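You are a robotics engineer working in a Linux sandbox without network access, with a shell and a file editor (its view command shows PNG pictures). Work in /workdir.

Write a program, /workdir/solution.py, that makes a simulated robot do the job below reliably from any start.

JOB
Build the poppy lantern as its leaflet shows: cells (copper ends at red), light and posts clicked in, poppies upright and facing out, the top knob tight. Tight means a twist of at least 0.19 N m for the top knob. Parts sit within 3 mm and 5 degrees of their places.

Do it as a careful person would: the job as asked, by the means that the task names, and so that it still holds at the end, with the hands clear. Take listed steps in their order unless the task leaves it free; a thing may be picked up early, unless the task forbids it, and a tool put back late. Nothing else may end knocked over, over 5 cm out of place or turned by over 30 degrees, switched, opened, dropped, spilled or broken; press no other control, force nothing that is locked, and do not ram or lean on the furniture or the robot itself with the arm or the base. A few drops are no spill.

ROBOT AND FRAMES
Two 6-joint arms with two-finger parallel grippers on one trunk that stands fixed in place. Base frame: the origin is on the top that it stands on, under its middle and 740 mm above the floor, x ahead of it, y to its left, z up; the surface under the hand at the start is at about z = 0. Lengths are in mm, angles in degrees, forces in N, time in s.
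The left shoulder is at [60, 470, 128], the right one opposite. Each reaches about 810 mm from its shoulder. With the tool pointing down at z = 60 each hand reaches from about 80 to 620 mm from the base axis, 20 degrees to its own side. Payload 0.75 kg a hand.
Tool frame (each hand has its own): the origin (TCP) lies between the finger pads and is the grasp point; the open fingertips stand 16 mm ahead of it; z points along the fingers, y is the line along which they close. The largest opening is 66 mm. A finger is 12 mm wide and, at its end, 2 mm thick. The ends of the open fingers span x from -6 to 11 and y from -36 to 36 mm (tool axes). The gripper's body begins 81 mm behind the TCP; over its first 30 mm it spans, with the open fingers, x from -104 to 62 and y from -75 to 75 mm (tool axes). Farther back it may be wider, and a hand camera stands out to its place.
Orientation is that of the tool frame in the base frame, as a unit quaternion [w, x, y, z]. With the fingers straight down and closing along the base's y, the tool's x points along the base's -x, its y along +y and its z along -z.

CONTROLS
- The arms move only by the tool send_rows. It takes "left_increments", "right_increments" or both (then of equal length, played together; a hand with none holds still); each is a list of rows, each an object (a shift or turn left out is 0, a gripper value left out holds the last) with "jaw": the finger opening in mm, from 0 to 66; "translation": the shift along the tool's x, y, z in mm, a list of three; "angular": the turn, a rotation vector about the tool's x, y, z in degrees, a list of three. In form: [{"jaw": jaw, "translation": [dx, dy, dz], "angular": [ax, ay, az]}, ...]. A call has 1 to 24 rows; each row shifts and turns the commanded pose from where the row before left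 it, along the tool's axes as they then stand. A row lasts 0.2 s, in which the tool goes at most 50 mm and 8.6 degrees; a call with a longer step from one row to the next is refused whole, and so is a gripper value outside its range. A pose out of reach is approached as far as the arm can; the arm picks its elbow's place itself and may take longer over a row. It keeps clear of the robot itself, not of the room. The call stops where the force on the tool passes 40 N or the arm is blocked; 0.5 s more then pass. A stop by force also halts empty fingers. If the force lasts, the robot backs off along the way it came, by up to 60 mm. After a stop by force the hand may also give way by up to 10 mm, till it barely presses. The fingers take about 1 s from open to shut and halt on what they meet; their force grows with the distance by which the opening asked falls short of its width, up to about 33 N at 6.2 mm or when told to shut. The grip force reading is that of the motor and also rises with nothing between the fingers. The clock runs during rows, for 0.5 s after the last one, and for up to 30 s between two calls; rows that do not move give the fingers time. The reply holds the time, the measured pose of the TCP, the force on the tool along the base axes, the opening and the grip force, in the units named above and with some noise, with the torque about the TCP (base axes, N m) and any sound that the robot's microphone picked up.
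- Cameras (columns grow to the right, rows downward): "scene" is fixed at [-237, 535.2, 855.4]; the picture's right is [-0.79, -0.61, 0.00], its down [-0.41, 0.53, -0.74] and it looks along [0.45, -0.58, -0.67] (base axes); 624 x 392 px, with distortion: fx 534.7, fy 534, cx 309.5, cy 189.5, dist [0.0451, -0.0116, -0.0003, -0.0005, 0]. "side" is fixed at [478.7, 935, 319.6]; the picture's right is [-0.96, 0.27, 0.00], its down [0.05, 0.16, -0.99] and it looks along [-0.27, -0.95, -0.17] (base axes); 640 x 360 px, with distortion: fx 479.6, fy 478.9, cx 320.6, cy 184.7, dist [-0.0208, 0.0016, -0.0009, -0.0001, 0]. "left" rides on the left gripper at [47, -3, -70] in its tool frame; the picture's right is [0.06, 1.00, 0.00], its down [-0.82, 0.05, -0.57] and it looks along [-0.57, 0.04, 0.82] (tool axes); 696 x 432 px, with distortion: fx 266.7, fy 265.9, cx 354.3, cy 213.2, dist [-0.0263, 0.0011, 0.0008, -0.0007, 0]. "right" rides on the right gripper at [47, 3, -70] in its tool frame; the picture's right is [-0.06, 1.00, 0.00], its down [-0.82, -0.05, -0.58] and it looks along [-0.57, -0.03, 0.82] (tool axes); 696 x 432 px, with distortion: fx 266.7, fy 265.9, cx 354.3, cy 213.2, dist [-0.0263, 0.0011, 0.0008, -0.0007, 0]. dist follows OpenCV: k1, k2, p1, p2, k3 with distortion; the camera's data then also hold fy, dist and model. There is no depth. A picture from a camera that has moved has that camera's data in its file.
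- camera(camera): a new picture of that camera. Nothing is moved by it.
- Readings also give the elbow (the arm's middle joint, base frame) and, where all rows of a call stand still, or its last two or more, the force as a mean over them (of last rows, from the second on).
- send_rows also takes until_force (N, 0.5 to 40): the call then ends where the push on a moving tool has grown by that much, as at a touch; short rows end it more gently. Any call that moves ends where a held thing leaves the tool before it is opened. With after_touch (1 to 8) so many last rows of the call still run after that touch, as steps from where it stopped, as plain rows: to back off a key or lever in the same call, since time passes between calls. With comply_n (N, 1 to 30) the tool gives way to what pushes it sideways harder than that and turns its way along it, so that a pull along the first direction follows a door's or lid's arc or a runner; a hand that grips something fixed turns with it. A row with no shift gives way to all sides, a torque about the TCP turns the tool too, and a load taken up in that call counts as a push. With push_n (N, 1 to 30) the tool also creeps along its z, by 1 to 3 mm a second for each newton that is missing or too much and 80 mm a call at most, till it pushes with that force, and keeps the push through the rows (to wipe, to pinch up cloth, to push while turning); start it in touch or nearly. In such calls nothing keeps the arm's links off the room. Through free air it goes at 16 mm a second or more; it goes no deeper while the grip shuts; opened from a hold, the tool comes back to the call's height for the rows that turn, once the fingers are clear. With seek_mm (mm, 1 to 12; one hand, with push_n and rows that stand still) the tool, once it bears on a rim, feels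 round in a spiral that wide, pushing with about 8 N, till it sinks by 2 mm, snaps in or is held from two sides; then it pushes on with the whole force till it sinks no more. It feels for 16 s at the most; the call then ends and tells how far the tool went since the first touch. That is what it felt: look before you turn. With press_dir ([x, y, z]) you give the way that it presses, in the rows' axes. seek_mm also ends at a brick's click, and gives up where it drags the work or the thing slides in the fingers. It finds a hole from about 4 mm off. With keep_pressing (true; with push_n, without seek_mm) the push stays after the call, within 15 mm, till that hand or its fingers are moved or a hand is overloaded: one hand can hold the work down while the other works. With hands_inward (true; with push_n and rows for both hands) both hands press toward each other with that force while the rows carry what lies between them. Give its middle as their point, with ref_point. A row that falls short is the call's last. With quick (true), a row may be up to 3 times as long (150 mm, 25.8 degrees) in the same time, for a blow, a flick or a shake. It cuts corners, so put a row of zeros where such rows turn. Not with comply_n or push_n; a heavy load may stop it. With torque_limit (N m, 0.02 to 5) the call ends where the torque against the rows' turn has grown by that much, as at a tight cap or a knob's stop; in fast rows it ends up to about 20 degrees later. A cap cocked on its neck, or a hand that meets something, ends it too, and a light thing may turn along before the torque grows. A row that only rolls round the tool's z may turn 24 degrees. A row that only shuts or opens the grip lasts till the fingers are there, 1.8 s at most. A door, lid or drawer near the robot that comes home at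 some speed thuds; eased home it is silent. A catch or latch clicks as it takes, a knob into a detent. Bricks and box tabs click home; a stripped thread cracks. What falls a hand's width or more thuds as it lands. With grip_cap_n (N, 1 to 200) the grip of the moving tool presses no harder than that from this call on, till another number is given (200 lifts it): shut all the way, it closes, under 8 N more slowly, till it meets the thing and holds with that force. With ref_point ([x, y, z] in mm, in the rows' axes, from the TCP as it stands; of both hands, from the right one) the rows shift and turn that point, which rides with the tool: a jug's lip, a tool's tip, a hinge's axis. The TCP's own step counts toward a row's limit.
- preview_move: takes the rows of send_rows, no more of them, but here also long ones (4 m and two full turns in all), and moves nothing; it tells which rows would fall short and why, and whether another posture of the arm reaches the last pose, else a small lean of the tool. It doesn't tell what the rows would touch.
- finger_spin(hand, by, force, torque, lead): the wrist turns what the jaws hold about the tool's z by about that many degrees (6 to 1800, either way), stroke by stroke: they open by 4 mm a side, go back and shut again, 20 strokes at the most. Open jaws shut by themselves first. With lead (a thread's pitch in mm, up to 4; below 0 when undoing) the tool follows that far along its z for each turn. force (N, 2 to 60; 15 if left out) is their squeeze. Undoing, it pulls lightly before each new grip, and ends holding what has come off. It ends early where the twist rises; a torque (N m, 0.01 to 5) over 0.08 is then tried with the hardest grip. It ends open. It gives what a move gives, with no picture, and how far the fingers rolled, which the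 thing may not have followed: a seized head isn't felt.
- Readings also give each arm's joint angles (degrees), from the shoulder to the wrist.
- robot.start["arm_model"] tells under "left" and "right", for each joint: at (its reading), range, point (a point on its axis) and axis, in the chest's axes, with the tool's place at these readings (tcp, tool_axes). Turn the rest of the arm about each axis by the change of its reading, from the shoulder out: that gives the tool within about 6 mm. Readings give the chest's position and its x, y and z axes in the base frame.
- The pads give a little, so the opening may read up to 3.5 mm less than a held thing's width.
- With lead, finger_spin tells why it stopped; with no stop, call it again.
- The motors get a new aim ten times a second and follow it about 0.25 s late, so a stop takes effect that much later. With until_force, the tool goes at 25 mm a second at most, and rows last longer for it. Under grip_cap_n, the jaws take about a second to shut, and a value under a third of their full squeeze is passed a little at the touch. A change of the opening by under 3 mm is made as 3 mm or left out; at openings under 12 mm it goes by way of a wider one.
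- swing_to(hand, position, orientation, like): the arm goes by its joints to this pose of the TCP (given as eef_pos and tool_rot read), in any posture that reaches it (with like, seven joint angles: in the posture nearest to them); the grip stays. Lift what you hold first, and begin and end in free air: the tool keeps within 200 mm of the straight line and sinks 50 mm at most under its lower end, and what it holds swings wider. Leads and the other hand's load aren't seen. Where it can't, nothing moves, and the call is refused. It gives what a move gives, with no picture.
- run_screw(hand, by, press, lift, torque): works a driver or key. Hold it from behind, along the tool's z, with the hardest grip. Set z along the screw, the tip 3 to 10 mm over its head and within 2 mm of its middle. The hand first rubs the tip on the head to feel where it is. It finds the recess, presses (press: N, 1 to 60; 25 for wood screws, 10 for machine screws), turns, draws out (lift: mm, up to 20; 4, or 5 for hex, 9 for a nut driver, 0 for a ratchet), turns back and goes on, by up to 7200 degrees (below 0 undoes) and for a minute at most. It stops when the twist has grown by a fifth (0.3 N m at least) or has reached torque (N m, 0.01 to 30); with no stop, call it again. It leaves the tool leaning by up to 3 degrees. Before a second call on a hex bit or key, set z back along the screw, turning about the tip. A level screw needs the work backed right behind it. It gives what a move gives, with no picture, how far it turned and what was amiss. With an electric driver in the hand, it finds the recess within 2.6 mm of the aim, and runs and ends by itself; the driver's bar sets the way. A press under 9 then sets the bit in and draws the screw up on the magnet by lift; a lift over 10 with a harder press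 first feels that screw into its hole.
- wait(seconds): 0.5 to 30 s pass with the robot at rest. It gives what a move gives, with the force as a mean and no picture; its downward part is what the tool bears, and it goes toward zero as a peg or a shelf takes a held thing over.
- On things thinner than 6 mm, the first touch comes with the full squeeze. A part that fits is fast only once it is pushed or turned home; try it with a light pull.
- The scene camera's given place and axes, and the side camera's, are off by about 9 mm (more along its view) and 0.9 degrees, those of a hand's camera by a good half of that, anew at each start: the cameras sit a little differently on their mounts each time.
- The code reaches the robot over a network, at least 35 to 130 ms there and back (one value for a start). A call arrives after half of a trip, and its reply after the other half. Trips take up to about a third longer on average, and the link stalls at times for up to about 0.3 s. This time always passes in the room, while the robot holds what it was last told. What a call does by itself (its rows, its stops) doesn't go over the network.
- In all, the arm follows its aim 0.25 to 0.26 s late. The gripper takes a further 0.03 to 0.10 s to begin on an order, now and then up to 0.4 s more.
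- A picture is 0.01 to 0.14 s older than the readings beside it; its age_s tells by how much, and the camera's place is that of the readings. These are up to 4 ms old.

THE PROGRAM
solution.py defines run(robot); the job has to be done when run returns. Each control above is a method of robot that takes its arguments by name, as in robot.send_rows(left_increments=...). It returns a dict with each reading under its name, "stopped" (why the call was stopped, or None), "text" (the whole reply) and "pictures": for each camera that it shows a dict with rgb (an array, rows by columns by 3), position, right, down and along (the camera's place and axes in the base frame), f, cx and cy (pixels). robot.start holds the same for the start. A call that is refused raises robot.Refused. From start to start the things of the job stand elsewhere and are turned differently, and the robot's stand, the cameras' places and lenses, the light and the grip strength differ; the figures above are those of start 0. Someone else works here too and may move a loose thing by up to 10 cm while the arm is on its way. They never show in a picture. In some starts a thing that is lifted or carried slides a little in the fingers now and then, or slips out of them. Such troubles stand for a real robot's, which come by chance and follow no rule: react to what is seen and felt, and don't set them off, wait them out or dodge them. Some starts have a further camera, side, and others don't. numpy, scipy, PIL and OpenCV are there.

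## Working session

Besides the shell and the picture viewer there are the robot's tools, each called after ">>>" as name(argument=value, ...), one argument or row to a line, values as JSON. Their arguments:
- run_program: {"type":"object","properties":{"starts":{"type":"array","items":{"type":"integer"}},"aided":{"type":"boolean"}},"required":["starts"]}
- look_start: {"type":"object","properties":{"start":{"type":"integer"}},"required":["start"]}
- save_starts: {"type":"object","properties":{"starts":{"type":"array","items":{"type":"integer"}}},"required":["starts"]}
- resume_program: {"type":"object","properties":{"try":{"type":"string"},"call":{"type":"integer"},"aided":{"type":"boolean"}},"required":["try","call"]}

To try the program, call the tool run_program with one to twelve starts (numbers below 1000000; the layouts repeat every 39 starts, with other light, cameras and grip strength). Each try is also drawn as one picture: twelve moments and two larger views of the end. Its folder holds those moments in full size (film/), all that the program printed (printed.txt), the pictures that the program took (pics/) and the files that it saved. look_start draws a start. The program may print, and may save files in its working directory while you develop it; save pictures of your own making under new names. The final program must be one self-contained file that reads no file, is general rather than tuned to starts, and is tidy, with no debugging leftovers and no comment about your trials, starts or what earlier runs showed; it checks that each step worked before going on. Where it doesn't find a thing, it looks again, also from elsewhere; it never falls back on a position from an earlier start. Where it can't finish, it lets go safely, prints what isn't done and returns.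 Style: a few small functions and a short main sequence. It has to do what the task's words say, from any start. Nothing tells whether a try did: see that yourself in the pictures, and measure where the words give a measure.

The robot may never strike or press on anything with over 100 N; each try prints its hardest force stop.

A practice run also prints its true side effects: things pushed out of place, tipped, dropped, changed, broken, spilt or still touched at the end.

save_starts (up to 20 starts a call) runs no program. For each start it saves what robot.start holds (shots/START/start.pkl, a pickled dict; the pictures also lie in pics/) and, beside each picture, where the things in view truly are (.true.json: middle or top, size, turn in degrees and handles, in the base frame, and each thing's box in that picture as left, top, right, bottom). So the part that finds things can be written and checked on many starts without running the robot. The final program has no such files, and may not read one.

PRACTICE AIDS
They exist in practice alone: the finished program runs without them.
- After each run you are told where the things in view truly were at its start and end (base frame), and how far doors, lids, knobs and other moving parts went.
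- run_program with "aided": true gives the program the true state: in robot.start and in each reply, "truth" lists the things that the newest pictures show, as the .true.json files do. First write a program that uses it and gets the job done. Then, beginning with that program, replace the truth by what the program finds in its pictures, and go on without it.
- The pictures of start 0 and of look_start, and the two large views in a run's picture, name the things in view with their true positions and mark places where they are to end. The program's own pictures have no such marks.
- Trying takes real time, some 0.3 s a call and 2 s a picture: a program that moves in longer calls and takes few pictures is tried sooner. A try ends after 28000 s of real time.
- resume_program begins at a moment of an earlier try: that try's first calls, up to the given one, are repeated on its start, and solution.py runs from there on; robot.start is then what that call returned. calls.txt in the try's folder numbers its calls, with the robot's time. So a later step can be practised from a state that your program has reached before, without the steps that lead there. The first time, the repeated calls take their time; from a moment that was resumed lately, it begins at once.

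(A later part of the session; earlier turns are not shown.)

```bash
cd /workdir; cat src/d_shapes.py src/e_vision.py
```

```text
# ---------------------------------------------------------------- shapes

QUARTERS = [turn('z', angle) for angle in (0, 90, 180, 270)]


def block(x, y, z):
    return np.array(list(itertools.product(x, y, z)), float)


def ring(radius, z, sides=24):
    a = np.arange(sides) * 2 * np.pi / sides
    return np.c_[radius * np.cos(a), radius * np.sin(a), np.full(sides, z)]


def lathe(*profile, sides=24):
    return np.vstack([ring(radius, z, sides) for radius, z in profile])


def square(half, z):
    return apply(turn('z', 45), ring(half * 2 ** .5, z, 4))


def slab(half, bottom, top):
    return block((-half, half), (-half, half), (bottom, top))


def fourfold(points, x=0, y=0):
    return [apply(Q @ shift(x, y), points) for Q in QUARTERS]


def hull_edges(points):
    """The planes of a convex solid, and its edges with the normals of their two faces."""
    hull = ConvexHull(points)
    normals, edges = hull.equations[:, :3], []
    for i, (corners, neighbours) in enumerate(zip(hull.simplices, hull.neighbors)):
        edges += [(*points[np.delete(corners, k)], normals[i], normals[j])
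                  for k, j in enumerate(neighbours) if j > i and normals[i] @ normals[j] < .9999]
    return np.unique(hull.equations.round(5), axis=0), edges


class Kind:
    """The shape of a thing: convex solids, lines on them (a polyline and its face's normal), and faint bumps."""

    def __init__(self, name, solids, lines=(), bumps=(), step=2.):
        self.name, self.solids, self.lines = name, solids, lines
        self.planes, edges = zip(*map(hull_edges, solids))
        edges += ([(a, b, n, n) for line, n in lines for a, b in zip(line, line[1:])],)
        rows = []
        for k, group in enumerate(edges):
            for a, b, n1, n2 in group:
                count = max(1, int(norm(b - a) / step))
                rows += [np.r_[a + (b - a) * (i + .5) / count, (b - a) / count, n1, n2, k] for i in range(count)]
        rows = np.array(rows)
        drawn = rows[:, 12] == len(solids)
        for k, planes in enumerate(self.planes):
            buried = (rows[:, :3] @ planes[:, :3].T + planes[:, 3]).max(1) < .05
            keep = drawn | ~buried | (rows[:, 12] == k)
            rows, drawn = rows[keep], drawn[keep]
        self.points, self.pieces, self.left, self.right = np.split(rows[:, :12], 4, 1)
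        self.drawn, self.sharp = drawn, (self.left * self.right).sum(1) < .7
        self.boxes = [((s.max(0) + s.min(0)) / 2, np.ptp(s, axis=0) / 2) for s in (*solids, *bumps)]
        corners = np.vstack(solids)
        self.middle, self.half = (corners.max(0) + corners.min(0)) / 2, np.ptp(corners, axis=0) / 2
        self.bottom, radius = corners[:, 2].min(), min(self.half.min(), 8)
        fill = block(*(np.linspace(radius - h, h - radius, int(np.ceil(h / 12 + .3))) for h in self.half))
        self.balls = np.c_[fill + self.middle, np.full(len(fill), radius)]

    def hides(self, eye, points, grow=-.15):
        """Which points this shape covers for the eye."""
        hidden = np.zeros(len(points), bool)
        for planes in self.planes:
            a = planes[:, :3] @ eye + planes[:, 3] - grow
            b = points @ planes[:, :3].T + planes[:, 3] - grow
            t = a / np.where(a == b, 1e-9, a - b)
            enters = np.where(a > 0, np.where(b < 0, t, 2), 0).max(1)
            leaves = np.where((a <= 0) & (b > 0), t, 1).min(1)
            hidden |= enters < leaves
        return hidden

    def outline(self, eye):
        """The indices of the edge points that the eye sees."""
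        toward = eye - self.points
        left, right = (toward * self.left).sum(1) > 0, (toward * self.right).sum(1) > 0
        facing = (toward * self.left).sum(1) > .4 * norm(toward, axis=1)
        i = np.flatnonzero((left != right) | (left & self.sharp) | (facing & self.drawn))
        return i[~self.hides(eye, self.points[i])]


def openings(loops):
    return [(np.vstack([loop, loop[:1]]), UP) for loop in loops]


ALONG_X = turn('y', 90)
POST_SOCKETS = (-58.5, -19.5, 19.5, 58.5)
RACK_SLOTS = (-54, -18, 18, 54)

BASE = Kind('base', [slab(62, 0, 26)] + [block((x - 1.6, x + 1.6), (y - 7.7, y + 7.7), (25, 40))
                                          for x in (-27.7, 27.7) for y in (-26, 26)],
            openings(fourfold(square(5.25, 26), 46, 46) + [square(6.6, 26)]),
            [block((x - 5, x + 5), (y - 10.5, y + 10.5), (26, 38)) for x in (-20, 20) for y in (-26, 26)])
CELL = Kind('cell', [apply(ALONG_X, lathe((7, -24.5), (7, 24.3)))],
            [(apply(ALONG_X, ring(7.01, 8.4)[[k - 1, k]]), apply(ALONG_X, ring(1, 0, 48)[2 * k - 1]))
             for k in range(24)])
CHIP = np.array([(9.7, -1.8, -2.5), (9.7, 1.8, -2.5), (9.7, 1.8, 2.5), (9.7, -1.8, 2.5), (9.7, -1.8, -2.5)])
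STICK = Kind('light stick', [lathe((9, 8), (9, 58.7), (7.8, 59.8)), lathe((10.5, 0), (10.5, 12)), slab(6, -11.8, 1)],
             [(apply(turn('z', a) @ shift(z=z + .3), CHIP), turn('z', a)[:3, 0])
              for a in range(0, 360, 45) for z in (20, 30, 40, 50)])
SHAFT, FOOT = Kind('shaft', STICK.solids[:2]), Kind('foot', [slab(6, -11.8, 0)], step=1)
POST = Kind('post', fourfold(np.vstack([block((2.2, 8), (2.2, 8), (0, 90)), block((4, 8), (4, 8), (95.3,))]))
            + [slab(4, 0, 94.5), slab(4.9, -12, 1), lathe((3.55, 92), (3.55, 101.8), (2, 103.3), sides=16)])
PANE = Kind('pane', [block((-1.5, 1.5), (-41, 41), (0, 92))])
FRAME = Kind('top frame', [slab(56.1, 0, 8), lathe((10, 6), (10, 24.3)), lathe((2.8, 23), (2.8, 47.5), sides=12)],
             openings(fourfold(ring(4.3, 8, 12), 46, 46) + fourfold(square(16.7, 8), 21.5, 21.5)))
ROOF = Kind('roof', [np.vstack([slab(61, 0, 6.6), [(0, 0, 27.3)]]), lathe((14, 10), (14, 35.6))],
            openings([ring(3.7, 35.6, 12)]))
KNOB = Kind('knob', [lathe((12.2, 0), (12.2, 12), sides=8),
                     lathe((12, 11), (13.3, 17.2), (12.8, 21), (7.8, 27), (.5, 31), sides=8)])
STAND = Kind('stand', [block((-110, 19.5), (-74.7, 74.7), (0, 4.5))]
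             + [slab(8.3, 4, 19) + (0, y, 0) for y in POST_SOCKETS],
             bumps=[slab(10, 4, 19) + (-68, -45, 0)]
             + [block((x - 10.5, x + 10.5), (y - 2.5, y + 2.5), (4, 15)) for x in (-88, -48) for y in (16, 54)])
RACK = Kind('rack', [block((-67.5, 67.5), (-50, 50), (0, 5))]
            + [block((x - 5.3, x + 5.3), (-45.5, 45.5), (4, 19)) for x in RACK_SLOTS],
            openings([square(1, 19) * (2.6, 43, 1) + (x, 0, 0) for x in RACK_SLOTS]))
LEAFLET = Kind('leaflet', [block((0, 3), (-211, 211), (0, 294))], step=6)
WALL = Kind('wall', [block((-500, 900), (-80, 0), (0, 900))], step=999)


FINGERTIP = 3, 0, 10
TIP = np.vstack([block((-1.3, 9), (0, 1.7), (16,)), block((-12.5, 14.9), (2.8, 14.8), (-14,))]) + (0, OPEN / 2, 0)
TIPS = Kind('open fingertips', [TIP, TIP * (1, -1, 1)])


@functools.cache
def hand_kind(width):
    finger = np.vstack([block((-1.5, 8.8), (0, 1.7), (15,)), block((-21, 19), (4.9, 24.4), (-37,)),
                        block((-25, 27), (6, 30), (-45, -62))]) + (0, width / 2, 0)
    return Kind('hand', [finger, finger * (1, -1, 1), block((-104, 30), (-75, 75), (-200, -78))], step=50)


def assembly(parts):
    """One shape made of these (kind, pose) pairs."""
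    return Kind('assembly', [apply(T, solid) for kind, T in parts for solid in kind.solids],
                [(apply(T, line), T[:3, :3] @ normal) for kind, T in parts for line, normal in kind.lines], step=3)


class Thing:
    """A thing of some kind at the pose T, maybe in a seat, and home once it is fitted for good.

    While it is held, grip is its pose in the tool frame. front sums up how surely the pictures show it
    the right way round; tries counts the failed attempts to fit it, hops how often it was set down on the way.
    """

    def __init__(self, kind, T, seat=None):
        self.kind, self.T, self.seat, self.grip = kind, T, seat, None
        self.home, self.front, self.tries, self.hops = False, 0, 0, 0

    def orient(self, evidence):
        """Turns the thing to its look-alike pose if, with this evidence, that one is likelier."""
        self.front += evidence
        if self.front < 0:
            flip = turn('z', 45 if self.kind is STICK else 180)
            self.front, self.T = -self.front, self.T @ flip
            if self.seat:
                self.seat.place = self.seat.place @ flip
            if self.grip is not None:
                self.grip = self.grip @ flip

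    @property
    def middle(self):
        return apply(self.T, self.kind.middle)


PLINTHS = Thing(Kind('plinths', [block((-195, 170), (y - 72, y + 72), (0, 82)) for y in (-470, 470)], step=999),
                np.eye(4))


class Seat:
    """A place on a carrier, or on the table, into which a thing slides down by depth."""

    def __init__(self, carrier, place, depth=0):
        self.carrier, self.place, self.depth = carrier, place, depth

    @property
    def T(self):
        return self.carrier.T @ self.place if self.carrier else self.place


# ---------------------------------------------------------------- pictures

LINEAR = (np.arange(256, dtype=np.float32) / 255) ** 2.2
COLOURS = 'red', 'blue', 'copper', 'yellow', 'wood', 'dark', 'pale'


def ramp(x, zero, one):
    return np.clip((x - zero) / (one - zero), 0, 1)


def sample(image, uv, way=cv2.INTER_LINEAR):
    uv = uv.astype(np.float32)
    return cv2.remap(image, uv[..., 0], uv[..., 1], way, borderMode=cv2.BORDER_REPLICATE)


class View:
    """A picture from a hand's camera."""

    def __init__(self, arm, picture):
        self.arm, self.rgb = arm, np.ascontiguousarray(picture['rgb'], np.uint8)
        self.focus = np.array([picture['f'], picture['fy']])
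        self.centre, self.dist = np.array([picture['cx'], picture['cy']]), picture['dist']
        axes = Rotation.from_matrix(np.array([picture['right'], picture['down'], picture['along']]).T)
        self.reading = inverse(arm.hand, pose(axes.as_matrix(), picture['position']) @ inv(MOUNT[arm.hand]))
        self.fingers = hand_kind(round(arm.width))
        self.load = [(arm.load.kind, arm.load.grip)] if arm.load else []
        self.place()

    def place(self):
        self.tool = forward(self.arm.hand, self.reading + self.arm.offsets)
        self.T = self.tool @ self.arm.mount

    def moved(self, tool):
        """The same camera on an open hand elsewhere, to tell what it would show."""
        view = copy.copy(self)
        view.tool, view.T, view.fingers, view.load = tool, tool @ self.arm.mount, hand_kind(OPEN), []
        return view

    @functools.lru_cache(4)
    def light(self):
        return cv2.LUT(self.rgb, LINEAR)

    def tones(self):
        return np.log(cv2.GaussianBlur(self.rgb.astype(np.float32), (0, 0), .7) + 4)

    def colours(self):
        """How much each pixel has of each of COLOURS, judged against the table's; last, where the sight is free."""
        r, g, b = np.moveaxis(self.tones() - self.arm.wood, 2, 0)
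        r, b = r - g, b - g
        grey = ramp(r, -.04, -.1) * ramp(r, -.4, -.3) * ramp(b, .04, .12)
        free = np.ones(g.shape, np.float32)
        for solid in self.fingers.solids[:2] + [apply(grip, s) for kind, grip in self.load for s in kind.solids]:
            corners = self.pixels(apply(inv(self.arm.mount), solid))[0]
            cv2.fillConvexPoly(free, cv2.convexHull(corners.round().astype(np.int32)), 0)
        colours = dict(red=ramp(r, .25, .5) * ramp(b, -.1, .05), blue=ramp(r, -.3, -.45),
                       copper=ramp(r, .06, .2) * ramp(b, -.05, -.2),
                       yellow=ramp(b + 1.5 * r, -.06, -.2) * ramp(r, .02, -.04) * ramp(g, -.2, .1),
                       wood=ramp(np.hypot(r, b), .14, .07) * ramp(g, -1.1, -.8),
                       dark=grey * ramp(g, -.1, -.35), pale=grey * ramp(g, -.3, 0))
        free = 255 * cv2.erode(free, np.ones((7, 7)))
        return np.dstack([(colours[name] * free).astype(np.uint8) for name in COLOURS] + [free.astype(np.uint8)])

    def colours_at(self, points):
        """The colours at a grid of points; all zero where they are not in the picture."""
        uv, inside = self.pixels(apply(inv(self.T), points))
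        return sample(self.colours, uv) * (inside[..., None] / np.float32(255))

    def pixels(self, points):
        """The pixels of points in the camera's frame, and which of them lie in the picture."""
        x, y = (points[..., k] / np.maximum(points[..., 2], 1) for k in (0, 1))
        k1, k2, p1, p2, _ = self.dist
        r = np.minimum(x * x + y * y, 4)
        gain = 1 + r * (k1 + r * k2)
        uv = np.stack([x * gain + 2 * p1 * x * y + p2 * (r + 2 * x * x),
                       y * gain + 2 * p2 * x * y + p1 * (r + 2 * y * y)], -1) * self.focus + self.centre
        inside = (points[..., 2] > 10) & (uv > 3).all(-1) & (uv < np.array(self.rgb.shape[1::-1]) - 4).all(-1)
        return uv, inside

    def clear(self, points, things, sought=None):
        """Which points neither these things hide, nor the hand, nor its load, unless that is what is sought."""
        free = np.ones(len(points), bool)
        hand = [] if sought is TIPS else [(self.fingers, self.tool)]
        load = [(kind, self.tool @ grip) for kind, grip in self.load if sought not in (kind, FOOT)]
        for kind, T in hand + load + [(t.kind, t.T) for t in things]:
            eye, local = apply(inv(T), self.T[:3, 3]), apply(inv(T), points)
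            free &= ~kind.hides(eye, local, .8 if kind is self.fingers else -.3)
        return free

    def outline(self, kind, T, things):
        """Where a thing's edges should show: pixels, normals, weights, and their shift per twist of the thing."""
        seen = inv(self.T) @ T
        i = kind.outline(inv(seen)[:3, 3])
        i = i[self.pixels(apply(seen, kind.points[i]))[1]]
        i = i[self.clear(apply(T, kind.points[i]), things, kind)]
        points = apply(seen, kind.points[i])
        uv = self.pixels(points)[0]
        along = self.pixels(apply(seen, kind.points[i] + .1 * kind.pieces[i]))[0] - uv
        length = norm(along, axis=1) + 1e-9
        normal = along[:, ::-1] * (1, -1) / length[:, None]
        across = np.c_[normal, -(normal * points[:, :2]).sum(1) / points[:, 2]] * self.focus[0] / points[:, 2:]
        across = across @ seen[:3, :3]
        return uv, normal, np.minimum(1, length / .3), np.c_[across, np.radians(np.cross(kind.points[i], across))]

    def worth(self, kind, T, spread, things):
        """How much the picture can tell of a thing's pose."""
        _, _, weight, moves = self.outline(kind, T, things)
        moves = moves @ motions(spread).T
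        return np.linalg.slogdet(np.eye(len(spread)) + moves.T * weight @ moves / 200)[1]

    def edges(self, uv, normal, reach):
        """At which offsets along each normal the picture has edges, and how clear they are, from 0 to 1."""
        t = np.arange(-reach - 1, reach + 1.01, .5)
        line, along = uv[:, None] + t[:, None] * normal[:, None], normal[:, None, ::-1] * (1, -1)
        profile = sum(sample(self.light(), line + k * along, cv2.INTER_CUBIC) for k in (-1, 0, 1)) / 3
        slope = norm(profile[:, 3:] - profile[:, :-3], axis=2)
        level = norm(profile[:, 4:-1] + profile[:, 1:-4], axis=2) / 2
        before, here, after = slope[:, :-2], slope[:, 1:-1], slope[:, 2:]
        peak = (here > before) & (here >= after)
        offset = t[2:-3] + .25 + .25 * peak * (before - after) / np.where(peak, before - 2 * here + after, -1)
        strength = (here / (.06 * (level + .002) ** .6)) ** 3
        return offset, peak * strength / (1 + strength)


def motions(spread):
    """A spread, given for the six parts of a twist or as a list of twists, as such a list."""
    return np.diag(spread) if np.ndim(spread) == 1 else spread


class Fit:
    """The pose at which a shape's edges best match those in some pictures.

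    spread is how far the guess may be off, in its own frame; slack is how far each camera's pose may be.
    """

    def __init__(self, kind, guess, spread, views, things=(), reaches=(8, 4, 2.5), slack=.5):
        prior = np.diag(np.tile(slack * np.array([1, 1, 1, .5, .5, .5]), 1 + len(views)) ** -2.)
        prior[:6, :6] = np.linalg.inv(motions(spread).T @ motions(spread))
        x = np.zeros(len(prior))
        self.T, self.score, self.seen, self.sure = guess, 0, 0, prior[:6, :6]
        for reach in reaches:
            parts = []
            for k, view in enumerate(views):
                own = slice(6 + 6 * k, 12 + 6 * k)
                uv, normal, weight, moves = view.outline(kind, guess @ twist(x[:6]) @ twist(x[own]), things)
                if len(uv) > 5:
                    J = np.zeros((len(uv), len(x)))
                    J[:, :6] = J[:, own] = moves
                    parts.append((J, weight, *view.edges(uv, normal, reach)))
            if not parts:
                return
            J, weight, offset, strength = map(np.concatenate, zip(*parts))
            step = np.zeros(len(x))
            for blur in np.geomspace(reach / 2, max(.5, reach / 8), 8):
                near = strength * np.exp(-.5 * ((offset - (J @ step)[:, None]) / blur) ** 2)
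                found = near.sum(1) + 1e-9
                pull = weight * found / (found + .25)
                weighted = J.T * pull / (2 * blur) ** 2
                H = weighted @ J + prior
                step = np.linalg.solve(H, weighted @ ((near * offset).sum(1) / found) - prior @ x)
            x += step
        self.T, self.score, self.seen = guess @ twist(x[:6]), pull.sum() / weight.sum(), weight.sum()
        self.sure = np.linalg.inv(np.linalg.inv(H)[:6, :6])

    @property
    def merit(self):
        """How far the share of edges found lies beyond chance."""
        return (self.score - .35) * self.seen ** .5
```

```bash
cd /workdir; cat src/f_find.py src/g_calibrate.py src/h_bench.py
```

```text
# ---------------------------------------------------------------- finding things

def span(low, high, count):
    return np.linspace(low, high, count)


def fence(half_x, half_y, z, count=5):
    points = block(span(-half_x, half_x, count), span(-half_y, half_y, count), (z,))
    return points[(np.abs(points[:, :2]) == (half_x, half_y)).any(1)]


class Look:
    """How a thing at rest shows: (colour, weight, points) about its place on the table.

    period is the turn after which it looks the same; rests are the poses it may have about that place;
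    spread is how far it may be from one of them.
    """

    def __init__(self, kind, probes, period, spread, rests=(np.eye(4),)):
        self.kind, self.probes, self.period, self.spread, self.rests = kind, probes, period, spread, rests


FLAT = 3, 3, .5, .3, .3, 4
LOOKS = {look.kind: look for look in [
    Look(BASE, [('dark', .8, block(span(-54, 54, 6), span(-54, 54, 6), (26,))), ('dark', -.8, fence(73, 73, 26)),
                ('red', .4, block((27.7,), (-29, -23, 23, 29), (36,)))], 360, FLAT),
    Look(FRAME, [('dark', 1, np.vstack([fence(47, 47, 6), ring(26, 6, 4)])), ('dark', -.6, square(23, 6)),
                 ('dark', -.6, fence(66, 66, 6))], 90, FLAT),
    Look(ROOF, [('red', 1, block(span(-54, 54, 5), span(-54, 54, 5), (6,))), ('red', -1, fence(69, 69, 6))], 90, FLAT),
    Look(KNOB, [('dark', .6, ring(7, 16, 8)), ('dark', .4, ring(2, 26, 4)), ('dark', -1, ring(22, 16, 12))], 1,
         (3, 3, .5, .3, .3, 10), [turn('z', a) for a in (0, 15, 30)]),
    Look(CELL, [('blue', .6, block(span(-20, 4, 5), (-3, 3), (10,))), ('copper', .5, block((13, 20), (-3, 3), (10,))),
                ('blue', -.6, block((-16, 0), (-14, 14), (10,)))], 360, (3, 3, 3, .01, 6, 4),
         [shift(z=7), shift(z=14)]),
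    Look(STICK, [('yellow', 1.5, block(span(-18, 18, 6), (-4, 4), (16,))),
                 ('pale', .4, block(span(-24, 24, 7), (0,), (10,))),
                 ('yellow', -1, np.vstack([block((-33, 33), (0,), (16,)), block((-10, 10), (-16, 16), (16,))]))],
         180, (3, 3, 3, 4, 5, 12), [shift(z=z) @ turn('y', lie) @ turn('z', a) @ shift(z=-35)
                                    for z in (10, 15) for lie in (-91, 91) for a in (0, 22, 45, 67)]),
    Look(POST, [('red', 1, block(span(-52, 38, 9), (-3, 3), (12,))), ('red', -1, block(span(-40, 40, 5), (-17, 17), (12,)))],
         180, (5, 3, 5, 2, 2, 2), [shift(z=7.5) @ turn('y', lie) @ shift(z=-47) for lie in (-90, 90)]),
    Look(STAND, [('pale', 1, block(span(-102, -22, 4), span(-66, 66, 5), (6,))),
                 ('pale', -1, fence(74, 84, 6) - (45, 0, 0)), ('red', .3, block((0,), POST_SOCKETS, (60,)))], 360, FLAT),
    Look(RACK, [('pale', .3, fence(64, 45, 6)), ('pale', 1, block(RACK_SLOTS, (-34, 0, 34), (95,))),
                ('wood', -1, fence(60, 42, 6)), ('pale', -.5, fence(85, 62, 6)),
                ('pale', -.7, block((-72, -36, 0, 36, 72), (-34, 34), (95,)))], 180, FLAT),
    Look(LEAFLET, [('pale', 1, block((9,), span(-204, 204, 15), (6,))), ('pale', -1, block((-8,), span(-190, 190, 9), (6,))),
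                   ('pale', -.3, block((6,), (-220, 220), (6,)))], 360, (3, 5, 1, .3, 1, 2), [turn('y', 25)])]}


class Chart:
    """The colours that some pictures agree on, over a part of the table."""
    CELL, RIM = 3, 75

    def __init__(self, views, low, high):
        self.views, self.layers = views, {}
        axes = [np.arange(a - self.CELL * self.RIM, b + self.CELL * self.RIM, self.CELL) for a, b in zip(low, high)]
        self.grid = np.dstack(np.meshgrid(*axes, 0., indexing='ij'))
        self.places = self.grid[self.RIM:-self.RIM, self.RIM:-self.RIM]

    def layer(self, colour, z):
        if z not in self.layers:
            points, total = self.grid + (0, 0, z), 0
            for view in self.views:
                near = 9e4 / ((points - view.T[:3, 3]) ** 2).sum(2, keepdims=True)
                total = total + view.colours_at(points) * np.minimum(near, 2).astype(np.float32)
            self.layers[z] = np.moveaxis(total[..., :-1] / (total[..., -1:] + .02), 2, 0).copy()
        return self.layers[z][COLOURS.index(colour)]

    def places_like(self, look, count):
        """The best matching places for a look, as (score, pose on the table)."""
        rows, columns = self.places.shape[:2]
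        best, yaws = np.full((rows, columns), -9, np.float32), np.zeros((rows, columns))
        for yaw in range(0, look.period, 4):
            score = np.zeros_like(best)
            for colour, weight, points in look.probes:
                cells = (apply(turn('z', yaw), points)[:, :2] / self.CELL).round().astype(int) + self.RIM
                score += weight / len(points) * sum(self.layer(colour, z)[i:i + rows, j:j + columns]
                                                    for (i, j), z in zip(cells, points[:, 2]))
            yaws[score > best] = yaw
            best = np.maximum(best, score)
        peaks = np.argwhere(best == ndimage.maximum_filter(best, 9))
        peaks = sorted(map(tuple, peaks), key=lambda at: -best[at])[:count]
        return [(best[at], shift(*self.places[at]) @ turn('z', yaws[at])) for at in peaks]


def table_tone(views):
    """The colour of the table in these pictures: the commonest one on it."""
    points = block(span(80, 440, 40), span(-450, 200, 60), (0,))
    tones = []
    for view in views:
        uv, inside = view.pixels(apply(inv(view.T), points))
        tones.append(sample(view.tones(), uv[None])[0, inside & view.clear(points, ())])
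    tones = np.vstack(tones)
    hue = tones[:, ::2] - tones[:, 1:2]
    warm = hue[:, 0] - hue[:, 1] > .2
    return np.median(tones[warm & (norm(hue - np.median(hue[warm], 0), axis=1) < .08)], 0)


def best_views(kind, T, views, things, count=4):
    """The pictures that show most of a shape."""
    return sorted(views, key=lambda view: -view.outline(kind, T, things)[2].sum())[:count]


def best_fit(kind, guesses, spread, views, things=(), shaken=0, **options):
    """The best fit from these guesses, each also shaken a few times by its spread."""
    rng, ways = np.random.default_rng(0), motions(spread)
    guesses = [*guesses] + [T @ twist(rng.normal(0, .6, len(ways)) @ ways) for T in guesses for _ in range(shaken)]
    return max((Fit(kind, T, spread, views, things, **options) for T in guesses),
               key=lambda fit: fit.merit)


def wide_fit(kind, guesses, spread, views, things, reach, **options):
    """The best fit from the few of many guesses that look best at a first glance."""
    rough = [Fit(kind, T, spread, views, things, (reach,), **options) for T in guesses]
    return best_fit(kind, [fit.T for fit in sorted(rough, key=lambda fit: -fit.merit)[:10]], spread, views, things,
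                    shaken=1, **options)


def find(kind, chart, things, count=1, riders=()):
    """Up to count things of this kind in the chart's pictures, apart from those known; riders may stand on them."""
    look, found = LOOKS[kind], []
    for match, place in chart.places_like(look, count + 2):
        if match > .5:
            guesses = [place @ rest for rest in look.rests]
            blockers = things + [Thing(rider, place @ T) for rider, T in riders]
            views = best_views(kind, guesses[0], chart.views, blockers)
            fit = best_fit(kind, guesses, look.spread, views, blockers, shaken=8 // len(guesses))
            found += [(match + fit.score, Thing(kind, fit.T))] * int(fit.score > .46)
            log('  find', kind.name, match, fit.score, fit.T[:3, 3]) if kind not in (LEAFLET,) else 0  #dev
    chosen = []
    for merit, thing in sorted(found, key=lambda pair: -pair[0]):
        if merit > 1.05 and all(norm(thing.middle - t.middle) > 12 for t in things + chosen if t.kind is kind):
            chosen.append(thing)
    return chosen[:count]


def tint(view, colour, points, things):
    """How much of a colour a picture shows at these points, and how many of them it shows."""
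    return view.colours_at(points[None])[0, view.clear(points, things)].sum(0)[[COLOURS.index(colour), -1]]


COPPER = block((13, 17, 21), (0,), (0,))
POPPY = block((0,), span(-14, 14, 5), span(50, 70, 5))


def facing(thing, views, things):
    """Above 0 where a cell's copper end, a pane's poppy or a flat of the stick's foot shows at +x, else below 0."""
    if thing.kind is STICK:
        flat, corner = (Fit(FOOT, thing.T @ turn('z', spin), (.3, .3, .3, .1, .1, 4), views,
                            things + [Thing(SHAFT, thing.T)], (2.5, 2), .1) for spin in (0, 45))
        return flat.merit - corner.merit
    sums = np.full((2, 2), (0, 1.))
    for view, (side, half) in itertools.product(views, enumerate(QUARTERS[::2])):
        if thing.kind is PANE:
            toward = apply(inv(thing.T @ half), view.T[:3, 3]) - POPPY.mean(0)
            sums[side] += tint(view, 'red', apply(thing.T, POPPY), things) * max(0, toward[0] / norm(toward) - .15)
        elif thing.kind is CELL:
            sums[side] += tint(view, 'copper', apply(thing.T @ half, COPPER), things)
    front, back = (sums[:, 0] + .3) / sums[:, 1]
    return front - back


def table_edge(chart):
    """The y at which the table ends on the right."""
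    x, y = chart.grid[:, 0, 0], chart.grid[0, :, 1]
    wood = chart.layer('wood', 0)[(x > 200) & (x < 480)].mean(0)
    return y[np.argmin(np.cumsum(wood[y < -450] - .25))]


# ---------------------------------------------------------------- calibration

TABLE = (-30, -620), (600, 260)
JOINT_ERROR, MOUNT_ERROR = [1.5, 1.5, 1.5, 3, 3, 3], [5, 5, 5, .5, .5, .5]


def sight_base(view, near):
    """The base as one uncalibrated picture shows it, within 15 cm of a place."""
    chart = Chart([view], near[:2] - 150, near[:2] + 150)
    (_, place), = chart.places_like(LOOKS[BASE], 1)
    return best_fit(BASE, [place, place @ QUARTERS[1]], (6, 6, 10, 3, 3, 4), [view], shaken=2,
                    reaches=(14, 8, 4, 2.5), slack=.01)


def sight_tips(views):
    """The point between the open fingertips, in the frame of the camera that took these pictures."""
    fits = [best_fit(TIPS, [view.tool], (1.5, 2, 1.5, .3, .3, .3), [view], shaken=4, slack=.01) for view in views]
    return np.median([apply(inv(view.T) @ fit.T, FINGERTIP) for view, fit in zip(views, fits)], 0)


def adjust(arms, sights, tips, base):
    """Sets the arms' joint offsets and camera mounts so that all sights agree; returns the base's pose."""
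    terms = []
    for view, fit in sights:
        quarter = turn('z', 90 * round(heading((inv(base) @ fit.T)[:2, 0]) / 90))
        noise = np.linalg.inv(fit.sure) + np.diag([.2, .2, .2, .07, .07, .07]) ** 2
        terms.append((view, inv(fit.T) @ view.T, quarter, np.linalg.inv(np.linalg.cholesky(noise))))
    spread = np.r_[40, 40, 10, np.tile(JOINT_ERROR + MOUNT_ERROR, len(arms))]

    def misfit(x):
        for arm, own in zip(arms, x[3:].reshape(-1, 12)):
            arm.offsets, arm.mount = own[:6], MOUNT[arm.hand] @ twist(own[6:])
        T = base @ shift(*x[:2]) @ turn('z', x[2])
        for view, *_ in terms:
            view.place()
        return np.concatenate([W @ untwist(seen @ inv(view.T) @ T @ Q) for view, seen, Q, W in terms]
                              + [(apply(arm.mount, tip) - FINGERTIP) / (.5, .07, .7) for arm, tip in tips]
                              + [x / spread])

    x = least_squares(misfit, np.zeros(len(spread)), loss='soft_l1', x_scale=spread, max_nfev=25).x
    log('  misfit', norm(misfit(x)[:6 * len(terms)].reshape(-1, 6), axis=1).mean(), len(terms), [apply(arm.mount, tip) for arm, tip in tips], *[arm.offsets for arm in arms])  #dev
    misfit(x)
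    return base @ shift(*x[:2]) @ turn('z', x[2])


def calibrate(arms, views, base):
    """Calibrates the arms on pictures of the base; tells whether enough of them show it."""
    sights, tips = [(view, sight_base(view, base[:3, 3])) for view in views], []
    for _ in range(2):
        sights = [(view, fit) for view, fit in sights if fit.score > .58 and fit.seen > 100]
        if any(sum(view.arm is arm for view, _ in sights) < 6 for arm in arms):
            return False
        base = adjust(arms, sights, tips, base)
        for view in views:
            view.place()
        tips = [(arm, sight_tips([view for view in views if view.arm is arm])) for arm in arms]
        sights = [(view, Fit(BASE, base, (3, 3, 3, 1, 1, 1), [view], reaches=(10, 5, 2.5), slack=.01))
                  for view in views]
    return True


# ---------------------------------------------------------------- moving about and looking

PARK = {'left': shift(300, 400, 300) @ DOWN, 'right': shift(320, -400, 290) @ DOWN}
OVERVIEW = {'right': [(330, -420, 90), (290, -300, 90), (340, -200, 90), (210, -90, 90), (180, -130, -90),
                      (340, -190, -90), (280, -280, -90)],
            'left': [(330, 140, -90), (200, 80, -90), (280, 60, 90)]}
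SIGHTS = {'right': [(360, -430), (170, -330), (360, -230), (170, -170), (330, -60)],
          'left': [(170, 0), (360, 40), (250, 120)]}
UNSEEN = Kind('unseen', [block((60, 700), (-400, 400), (0, 130)), block((200, 700), (-600, 600), (0, 130)),
                         block((530, 800), (-600, 700), (0, 280)), block((-400, 900), (-900, -560), (0, 900))], step=999)
BEYOND = Kind('beyond', [block((150, 800), (250, 800), (0, 70)), block((520, 800), (200, 800), (0, 280))], step=999)
SEATS = {(STAND, POST): [(shift(0, y, 19), 12) for y in POST_SOCKETS],
         (RACK, PANE): [(shift(x, 0, 5.5), 14) for x in RACK_SLOTS],
         (BASE, CELL): [(shift(0, y, 36) @ turn('y', -7), 15) for y in (-26, 26)],
         (BASE, STICK): [(shift(z=26.5), 12)],
         (BASE, POST): [(Q @ shift(46, 46, 26), 12) for Q in QUARTERS],
         (BASE, PANE): [(Q @ shift(46, 0, 27), 102) for Q in QUARTERS],
         (BASE, FRAME): [(shift(z=120.4), 9)],
         (BASE, ROOF): [(shift(z=126.6), 27)],
         (BASE, KNOB): [(shift(z=167.5), 3)]}
COUNTS = {CELL: 2, STICK: 1, POST: 4, PANE: 4, FRAME: 1, ROOF: 1, KNOB: 1}
FAR = 3, 3, 1.5, .4, .4, 4
SPREADS = {BASE: FLAT, STAND: FAR, RACK: FAR, FRAME: FAR, ROOF: FAR, KNOB: (3, 3, 1.5, .3, .3, 10),
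           CELL: (3, 3, 2, .01, 4, 4), STICK: (3, 3, 3, 4, 4, 12), POST: (1.5, 1.5, .7, .8, .8, 3),
           PANE: (1, 1, .5, .4, 1.5, 1)}
VARIANTS = {PANE: [shift(x) @ turn('y', lean) for x in (-4, 0, 4) for lean in (-3, 0, 3)],
            KNOB: [shift(z=z) @ turn('z', angle) for z in (0, -3, -6) for angle in (0, 15, 30)]}
NUDGES = 2.3 * block(range(-2, 3), range(-2, 3), (-1, 0, 1))


def ground(thing):
    """Puts a cell or the stick that seems to be sunk in the table level onto it."""
    rest = {CELL: 7, STICK: 9.7}.get(thing.kind)
    if rest and thing.middle[2] < rest + 1.5:
        thing.T = shift(z=rest - .5 - thing.middle[2]) @ thing.T


def view_pose(point, distance, bearing, slope, roll, aside):
    """The tool pose whose camera sees a point from that bearing and slope, so many degrees aside of the tool's z."""
    return (shift(*point) @ turn('z', bearing) @ turn('y', slope) @ DOWN @ turn('z', roll) @ shift(z=-distance)
            @ turn('y', aside) @ shift(-47, 0, 70))


class Bench:
    """The two arms, and what is known of the things on the table."""

    def __init__(self, robot):
        self.robot, self.arms = robot, [Arm(robot, 'right'), Arm(robot, 'left')]
        self.things, self.rng = [Thing(UNSEEN, np.eye(4))], np.random.default_rng(0)
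        self.surveys = self.setbacks = 0

    def other(self, arm):
        return self.arms[arm is self.arms[0]]

    def of_kind(self, kind):
        return [t for t in self.things if t.kind is kind]

    def besides(self, thing):
        return [t for t in self.things if t is not thing]

    def empty_seats(self, kind, carriers, apart_from=None):
        seats = [Seat(carrier, place, depth) for carrier in self.things if carrier.kind in carriers
                 for place, depth in SEATS.get((carrier.kind, kind), ())]
        taken = [t.T[:3, 3] for t in self.of_kind(kind) if t is not apart_from]
        return [seat for seat in seats if all(norm(place - seat.T[:3, 3]) > 10 for place in taken)]

    def reach(self, arm, T, dive=0):
        """Moves the tool to T, if there is a free way and room to go so far down from there; tells whether it did."""
        goal, other = arm.solve(T), arm_balls(self.other(arm), self.other(arm).q)
        if goal is None or ball_gap(column(arm, T, dive), other) < 15:
            return False
        way = Space(arm, self.things, other).route(goal, hand_balls(arm.width, arm.load))
        if way:
            arm.glide(way)
        return bool(way)

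    def retire(self, arm):
        if arm.adrift:
            arm.resync()
        return self.reach(arm, PARK[arm.hand])

    def go(self, arm, T, dive):
        """Moves the tool to T, to go so far down from there; the other arm makes way if need be."""
        if not (self.reach(arm, T, dive) or self.retire(self.other(arm)) and self.reach(arm, T, dive)):
            raise Trouble(f'the {arm.hand} arm has no free way')

    def park(self):
        for arm in [arm for arm in self.arms if not self.retire(arm)]:
            self.retire(arm)

    def viewpoints(self, arm, point, count, distances, slopes, asides=(16, 16), dive=0):
        """Tool poses, with their joint angles, that show the point and leave the other arm room to dive."""
        space, found = Space(arm, self.things, column(self.other(arm), self.other(arm).T, dive)), []
        body = hand_balls(arm.width if arm.load else OPEN, arm.load)
        for _ in range(100 * count):
            T = view_pose(point, *self.rng.uniform(*np.transpose([distances, (-180, 180), slopes, (-60, 60), asides])))
            q = arm.solve(T)
            if q is not None and space.gap(q, body) > 25:
                eye = (T @ arm.mount)[:3, 3]
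                if not any(t.kind.hides(apply(inv(t.T), eye), apply(inv(t.T), [point]))[0]
                           for t in self.things if t.kind is not UNSEEN):
                    found.append((T, q))
            if len(found) == count:
                break
        return found

    def tour(self, arm, poses):
        """Pictures from those of these tool poses that the arm gets to."""
        return [arm.peek() for T in poses if self.reach(arm, T)]

    def overview(self, arm):
        self.park()
        views = self.tour(arm, (shift(x, y, 270) @ turn('z', yaw) @ DOWN for x, y, yaw in OVERVIEW[arm.hand]))
        arm.wood = table_tone(views)
        return views

    def circle(self, arm, point, count=8):
        """Pictures of a point from postures that differ as much as they can."""
        choice = self.viewpoints(arm, point, 150, (200, 330), (0, 50))
        chosen = sorted(choice, key=lambda c: travel(c[1], arm.q))[:1]
        while len(chosen) < min(count, len(choice)):
            chosen.append(max(choice, key=lambda c: min(travel(c[1], q) for _, q in chosen)))
        return self.tour(arm, (T for T, _ in sorted(chosen, key=lambda c: -c[1][5])))

    def roam(self, arm):
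        """Pictures of the arm's side of the table, from places drawn afresh."""
        self.park()
        choices = (self.viewpoints(arm, np.array([x, y, 0]), 6, (300, 400), (0, 40)) for x, y in SIGHTS[arm.hand])
        return self.tour(arm, (min(choice, key=lambda c: travel(c[1], arm.q))[0] for choice in choices if choice))

    def learn_arms(self):
        """Calibrates the arms on the base; returns the pictures that show the whole table."""
        views, close = [], []
        for attempt in range(3):
            for arm in self.arms:
                views += self.overview(arm)
                (_, base), = Chart([v for v in views if v.arm is self.arms[0]], *TABLE).places_like(LOOKS[BASE], 1)
                close += self.circle(arm, base[:3, 3] + 21 * UP)
            if calibrate(self.arms, views + close, base):
                return views
        raise Trouble('the cameras could not be calibrated')

    def riders(self, carrier):
        return [t for t in self.things if t.seat and t.seat.carrier is carrier]

    def fixtures(self, thing):
        """The parts that are fitted to a thing for good and show well."""
        return [t for t in self.riders(thing) if t.home and t.kind in (POST, FRAME, ROOF)]

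    def shape(self, thing):
        parts = [(t.kind, t.seat.place) for t in self.fixtures(thing)]
        return assembly([(thing.kind, np.eye(4))] + parts) if parts else thing.kind

    def blockers(self, thing, viewer=None):
        """What may hide a thing."""
        hands = [Thing(hand_kind(round(arm.width)), arm.T) for arm in self.arms if arm is not viewer]
        loads = [Thing(arm.load.kind, arm.T @ arm.load.grip) for arm in self.arms if arm.load not in (None, thing)]
        return [t for t in self.besides(thing) if t not in self.fixtures(thing)] + hands + loads

    def move(self, thing, T):
        for rider in self.riders(thing):
            rider.T = T @ inv(thing.T) @ rider.T
        thing.T = T

    def locate(self, thing, views, scale=1.):
        """Corrects a thing's pose by these pictures; tells whether they show it."""
        shape, spread, blockers = self.shape(thing), scale * np.array(SPREADS[thing.kind]), self.blockers(thing)
        guesses = [thing.T]
        if thing.seat and scale == 1:
            guesses += [thing.seat.T @ variant for variant in VARIANTS.get(thing.kind, ())]
        fit = best_fit(shape, guesses, spread, views, blockers, shaken=8 // len(guesses))
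        log('  locate', thing.kind.name, fit.score, fit.seen, untwist(inv(thing.T) @ fit.T))  #dev
        if fit.score < .62 and scale == 1:
            nudged = [shift(*thing.middle + (x, y, 0)) @ turn('z', angle) @ shift(*-thing.middle) @ thing.T
                      for x, y, angle in spread[0] * NUDGES]
            wide = wide_fit(shape, nudged, spread, views, blockers, 14)
            log('  wide', wide.score, wide.seen, untwist(inv(thing.T) @ wide.T))  #dev
            fit = wide if wide.score > fit.score + .04 and wide.seen > .7 * fit.seen else fit
        if fit.score < .5 or fit.seen < 20:
            return False
        self.move(thing, fit.T)
        ground(thing)
        return True

    def count(self, kind):
        return len(self.of_kind(kind) + [arm for arm in self.arms if arm.load and arm.load.kind is kind])

    def search_seats(self, kind, carriers, views):
        """Looks in the empty seats of these carriers for missing things of a kind."""
        found = []
        for seat in self.empty_seats(kind, carriers) if self.count(kind) < COUNTS[kind] else ():
            guesses = [seat.T @ turn('y', lean) for lean in ((-3, 0, 3) if kind is PANE else (0,))]
            near = best_views(kind, seat.T, views, self.things)
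            fit = best_fit(kind, guesses, SPREADS[kind], near, self.things, shaken=2, reaches=(5, 3, 2.5))
            log('  seat', kind.name, seat.carrier.kind.name, fit.score, fit.seen)  #dev
            found += [(fit.score, Thing(kind, fit.T, seat))] * int(fit.score > .42)
        found = [thing for _, thing in sorted(found, key=lambda pair: -pair[0])][:COUNTS[kind] - self.count(kind)]
        self.things += found
        return found

    def find_carrier(self, kind, chart):
        """Finds the base, the stand or the rack, which takes along what it carries."""
        for known in self.of_kind(kind):
            if not self.locate(known, best_views(kind, known.T, chart.views, self.besides(known))):
                riders = [(t.kind, t.seat.place) for t in self.riders(known)]
                for found in find(kind, chart, [], riders=riders):
                    twins = [found.T @ Q for Q in QUARTERS[::2 if kind is RACK else 4]]
                    self.move(known, max(twins, key=lambda T: T[:3, 0] @ known.T[:3, 0]))
        if not self.of_kind(kind):
            riders = [(PANE, place) for place, _ in SEATS.get((kind, PANE), ()) if kind is RACK]
            self.things += find(kind, chart, self.things, riders=riders)

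    def take_stock(self, views):
        """Finds in these pictures the carriers and all parts that lie loose."""
        chart = Chart(views, *TABLE)
        self.things = [t for t in self.things if t.kind not in (UNSEEN, *COUNTS) or t.seat and t.seat.carrier]
        if not self.things:
            self.things = [Thing(WALL, shift(y=table_edge(chart))), Thing(BEYOND, np.eye(4))]
        for kind in BASE, STAND, RACK:
            self.find_carrier(kind, chart)
        if not self.of_kind(LEAFLET):
            self.things += find(LEAFLET, chart, self.things)
        self.search_seats(POST, (STAND,), views)
        panes = self.search_seats(PANE, (RACK,), views)
        poppies = [facing(pane, views, self.besides(pane)) for pane in panes]
        for pane, poppy in zip(panes, poppies):
            pane.orient(poppy + np.mean(poppies))
        for kind in ROOF, FRAME, KNOB, CELL, STICK, POST:
            if self.count(kind) < COUNTS[kind]:
                self.things += find(kind, chart, self.things, COUNTS[kind] - self.count(kind))
        for thing in self.things:
            ground(thing)
        for t in self.things: log(t.kind.name, t.middle, heading(t.T[:2, 0]), t.T[:3, 2], facing(t, views, self.besides(t))) if not t.home else 0  #dev
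        keep('stock', views, self.things)  #dev

    def survey(self):
        """Finds everything on the table anew; the first time, calibrates the arms too."""
        self.park()
        self.things.append(Thing(UNSEEN, np.eye(4)))
        self.take_stock([view for arm in self.arms for view in self.roam(arm)] if self.surveys else self.learn_arms())
        self.surveys += 1

    def surveyed(self):
        """Whether everything is found, or at least the base, with more looking unlikely to help."""
        complete = all(self.count(kind) == COUNTS.get(kind, 1) for kind in (*LOOKS, PANE))
        return complete or self.surveys > 3 and self.of_kind(BASE)
```

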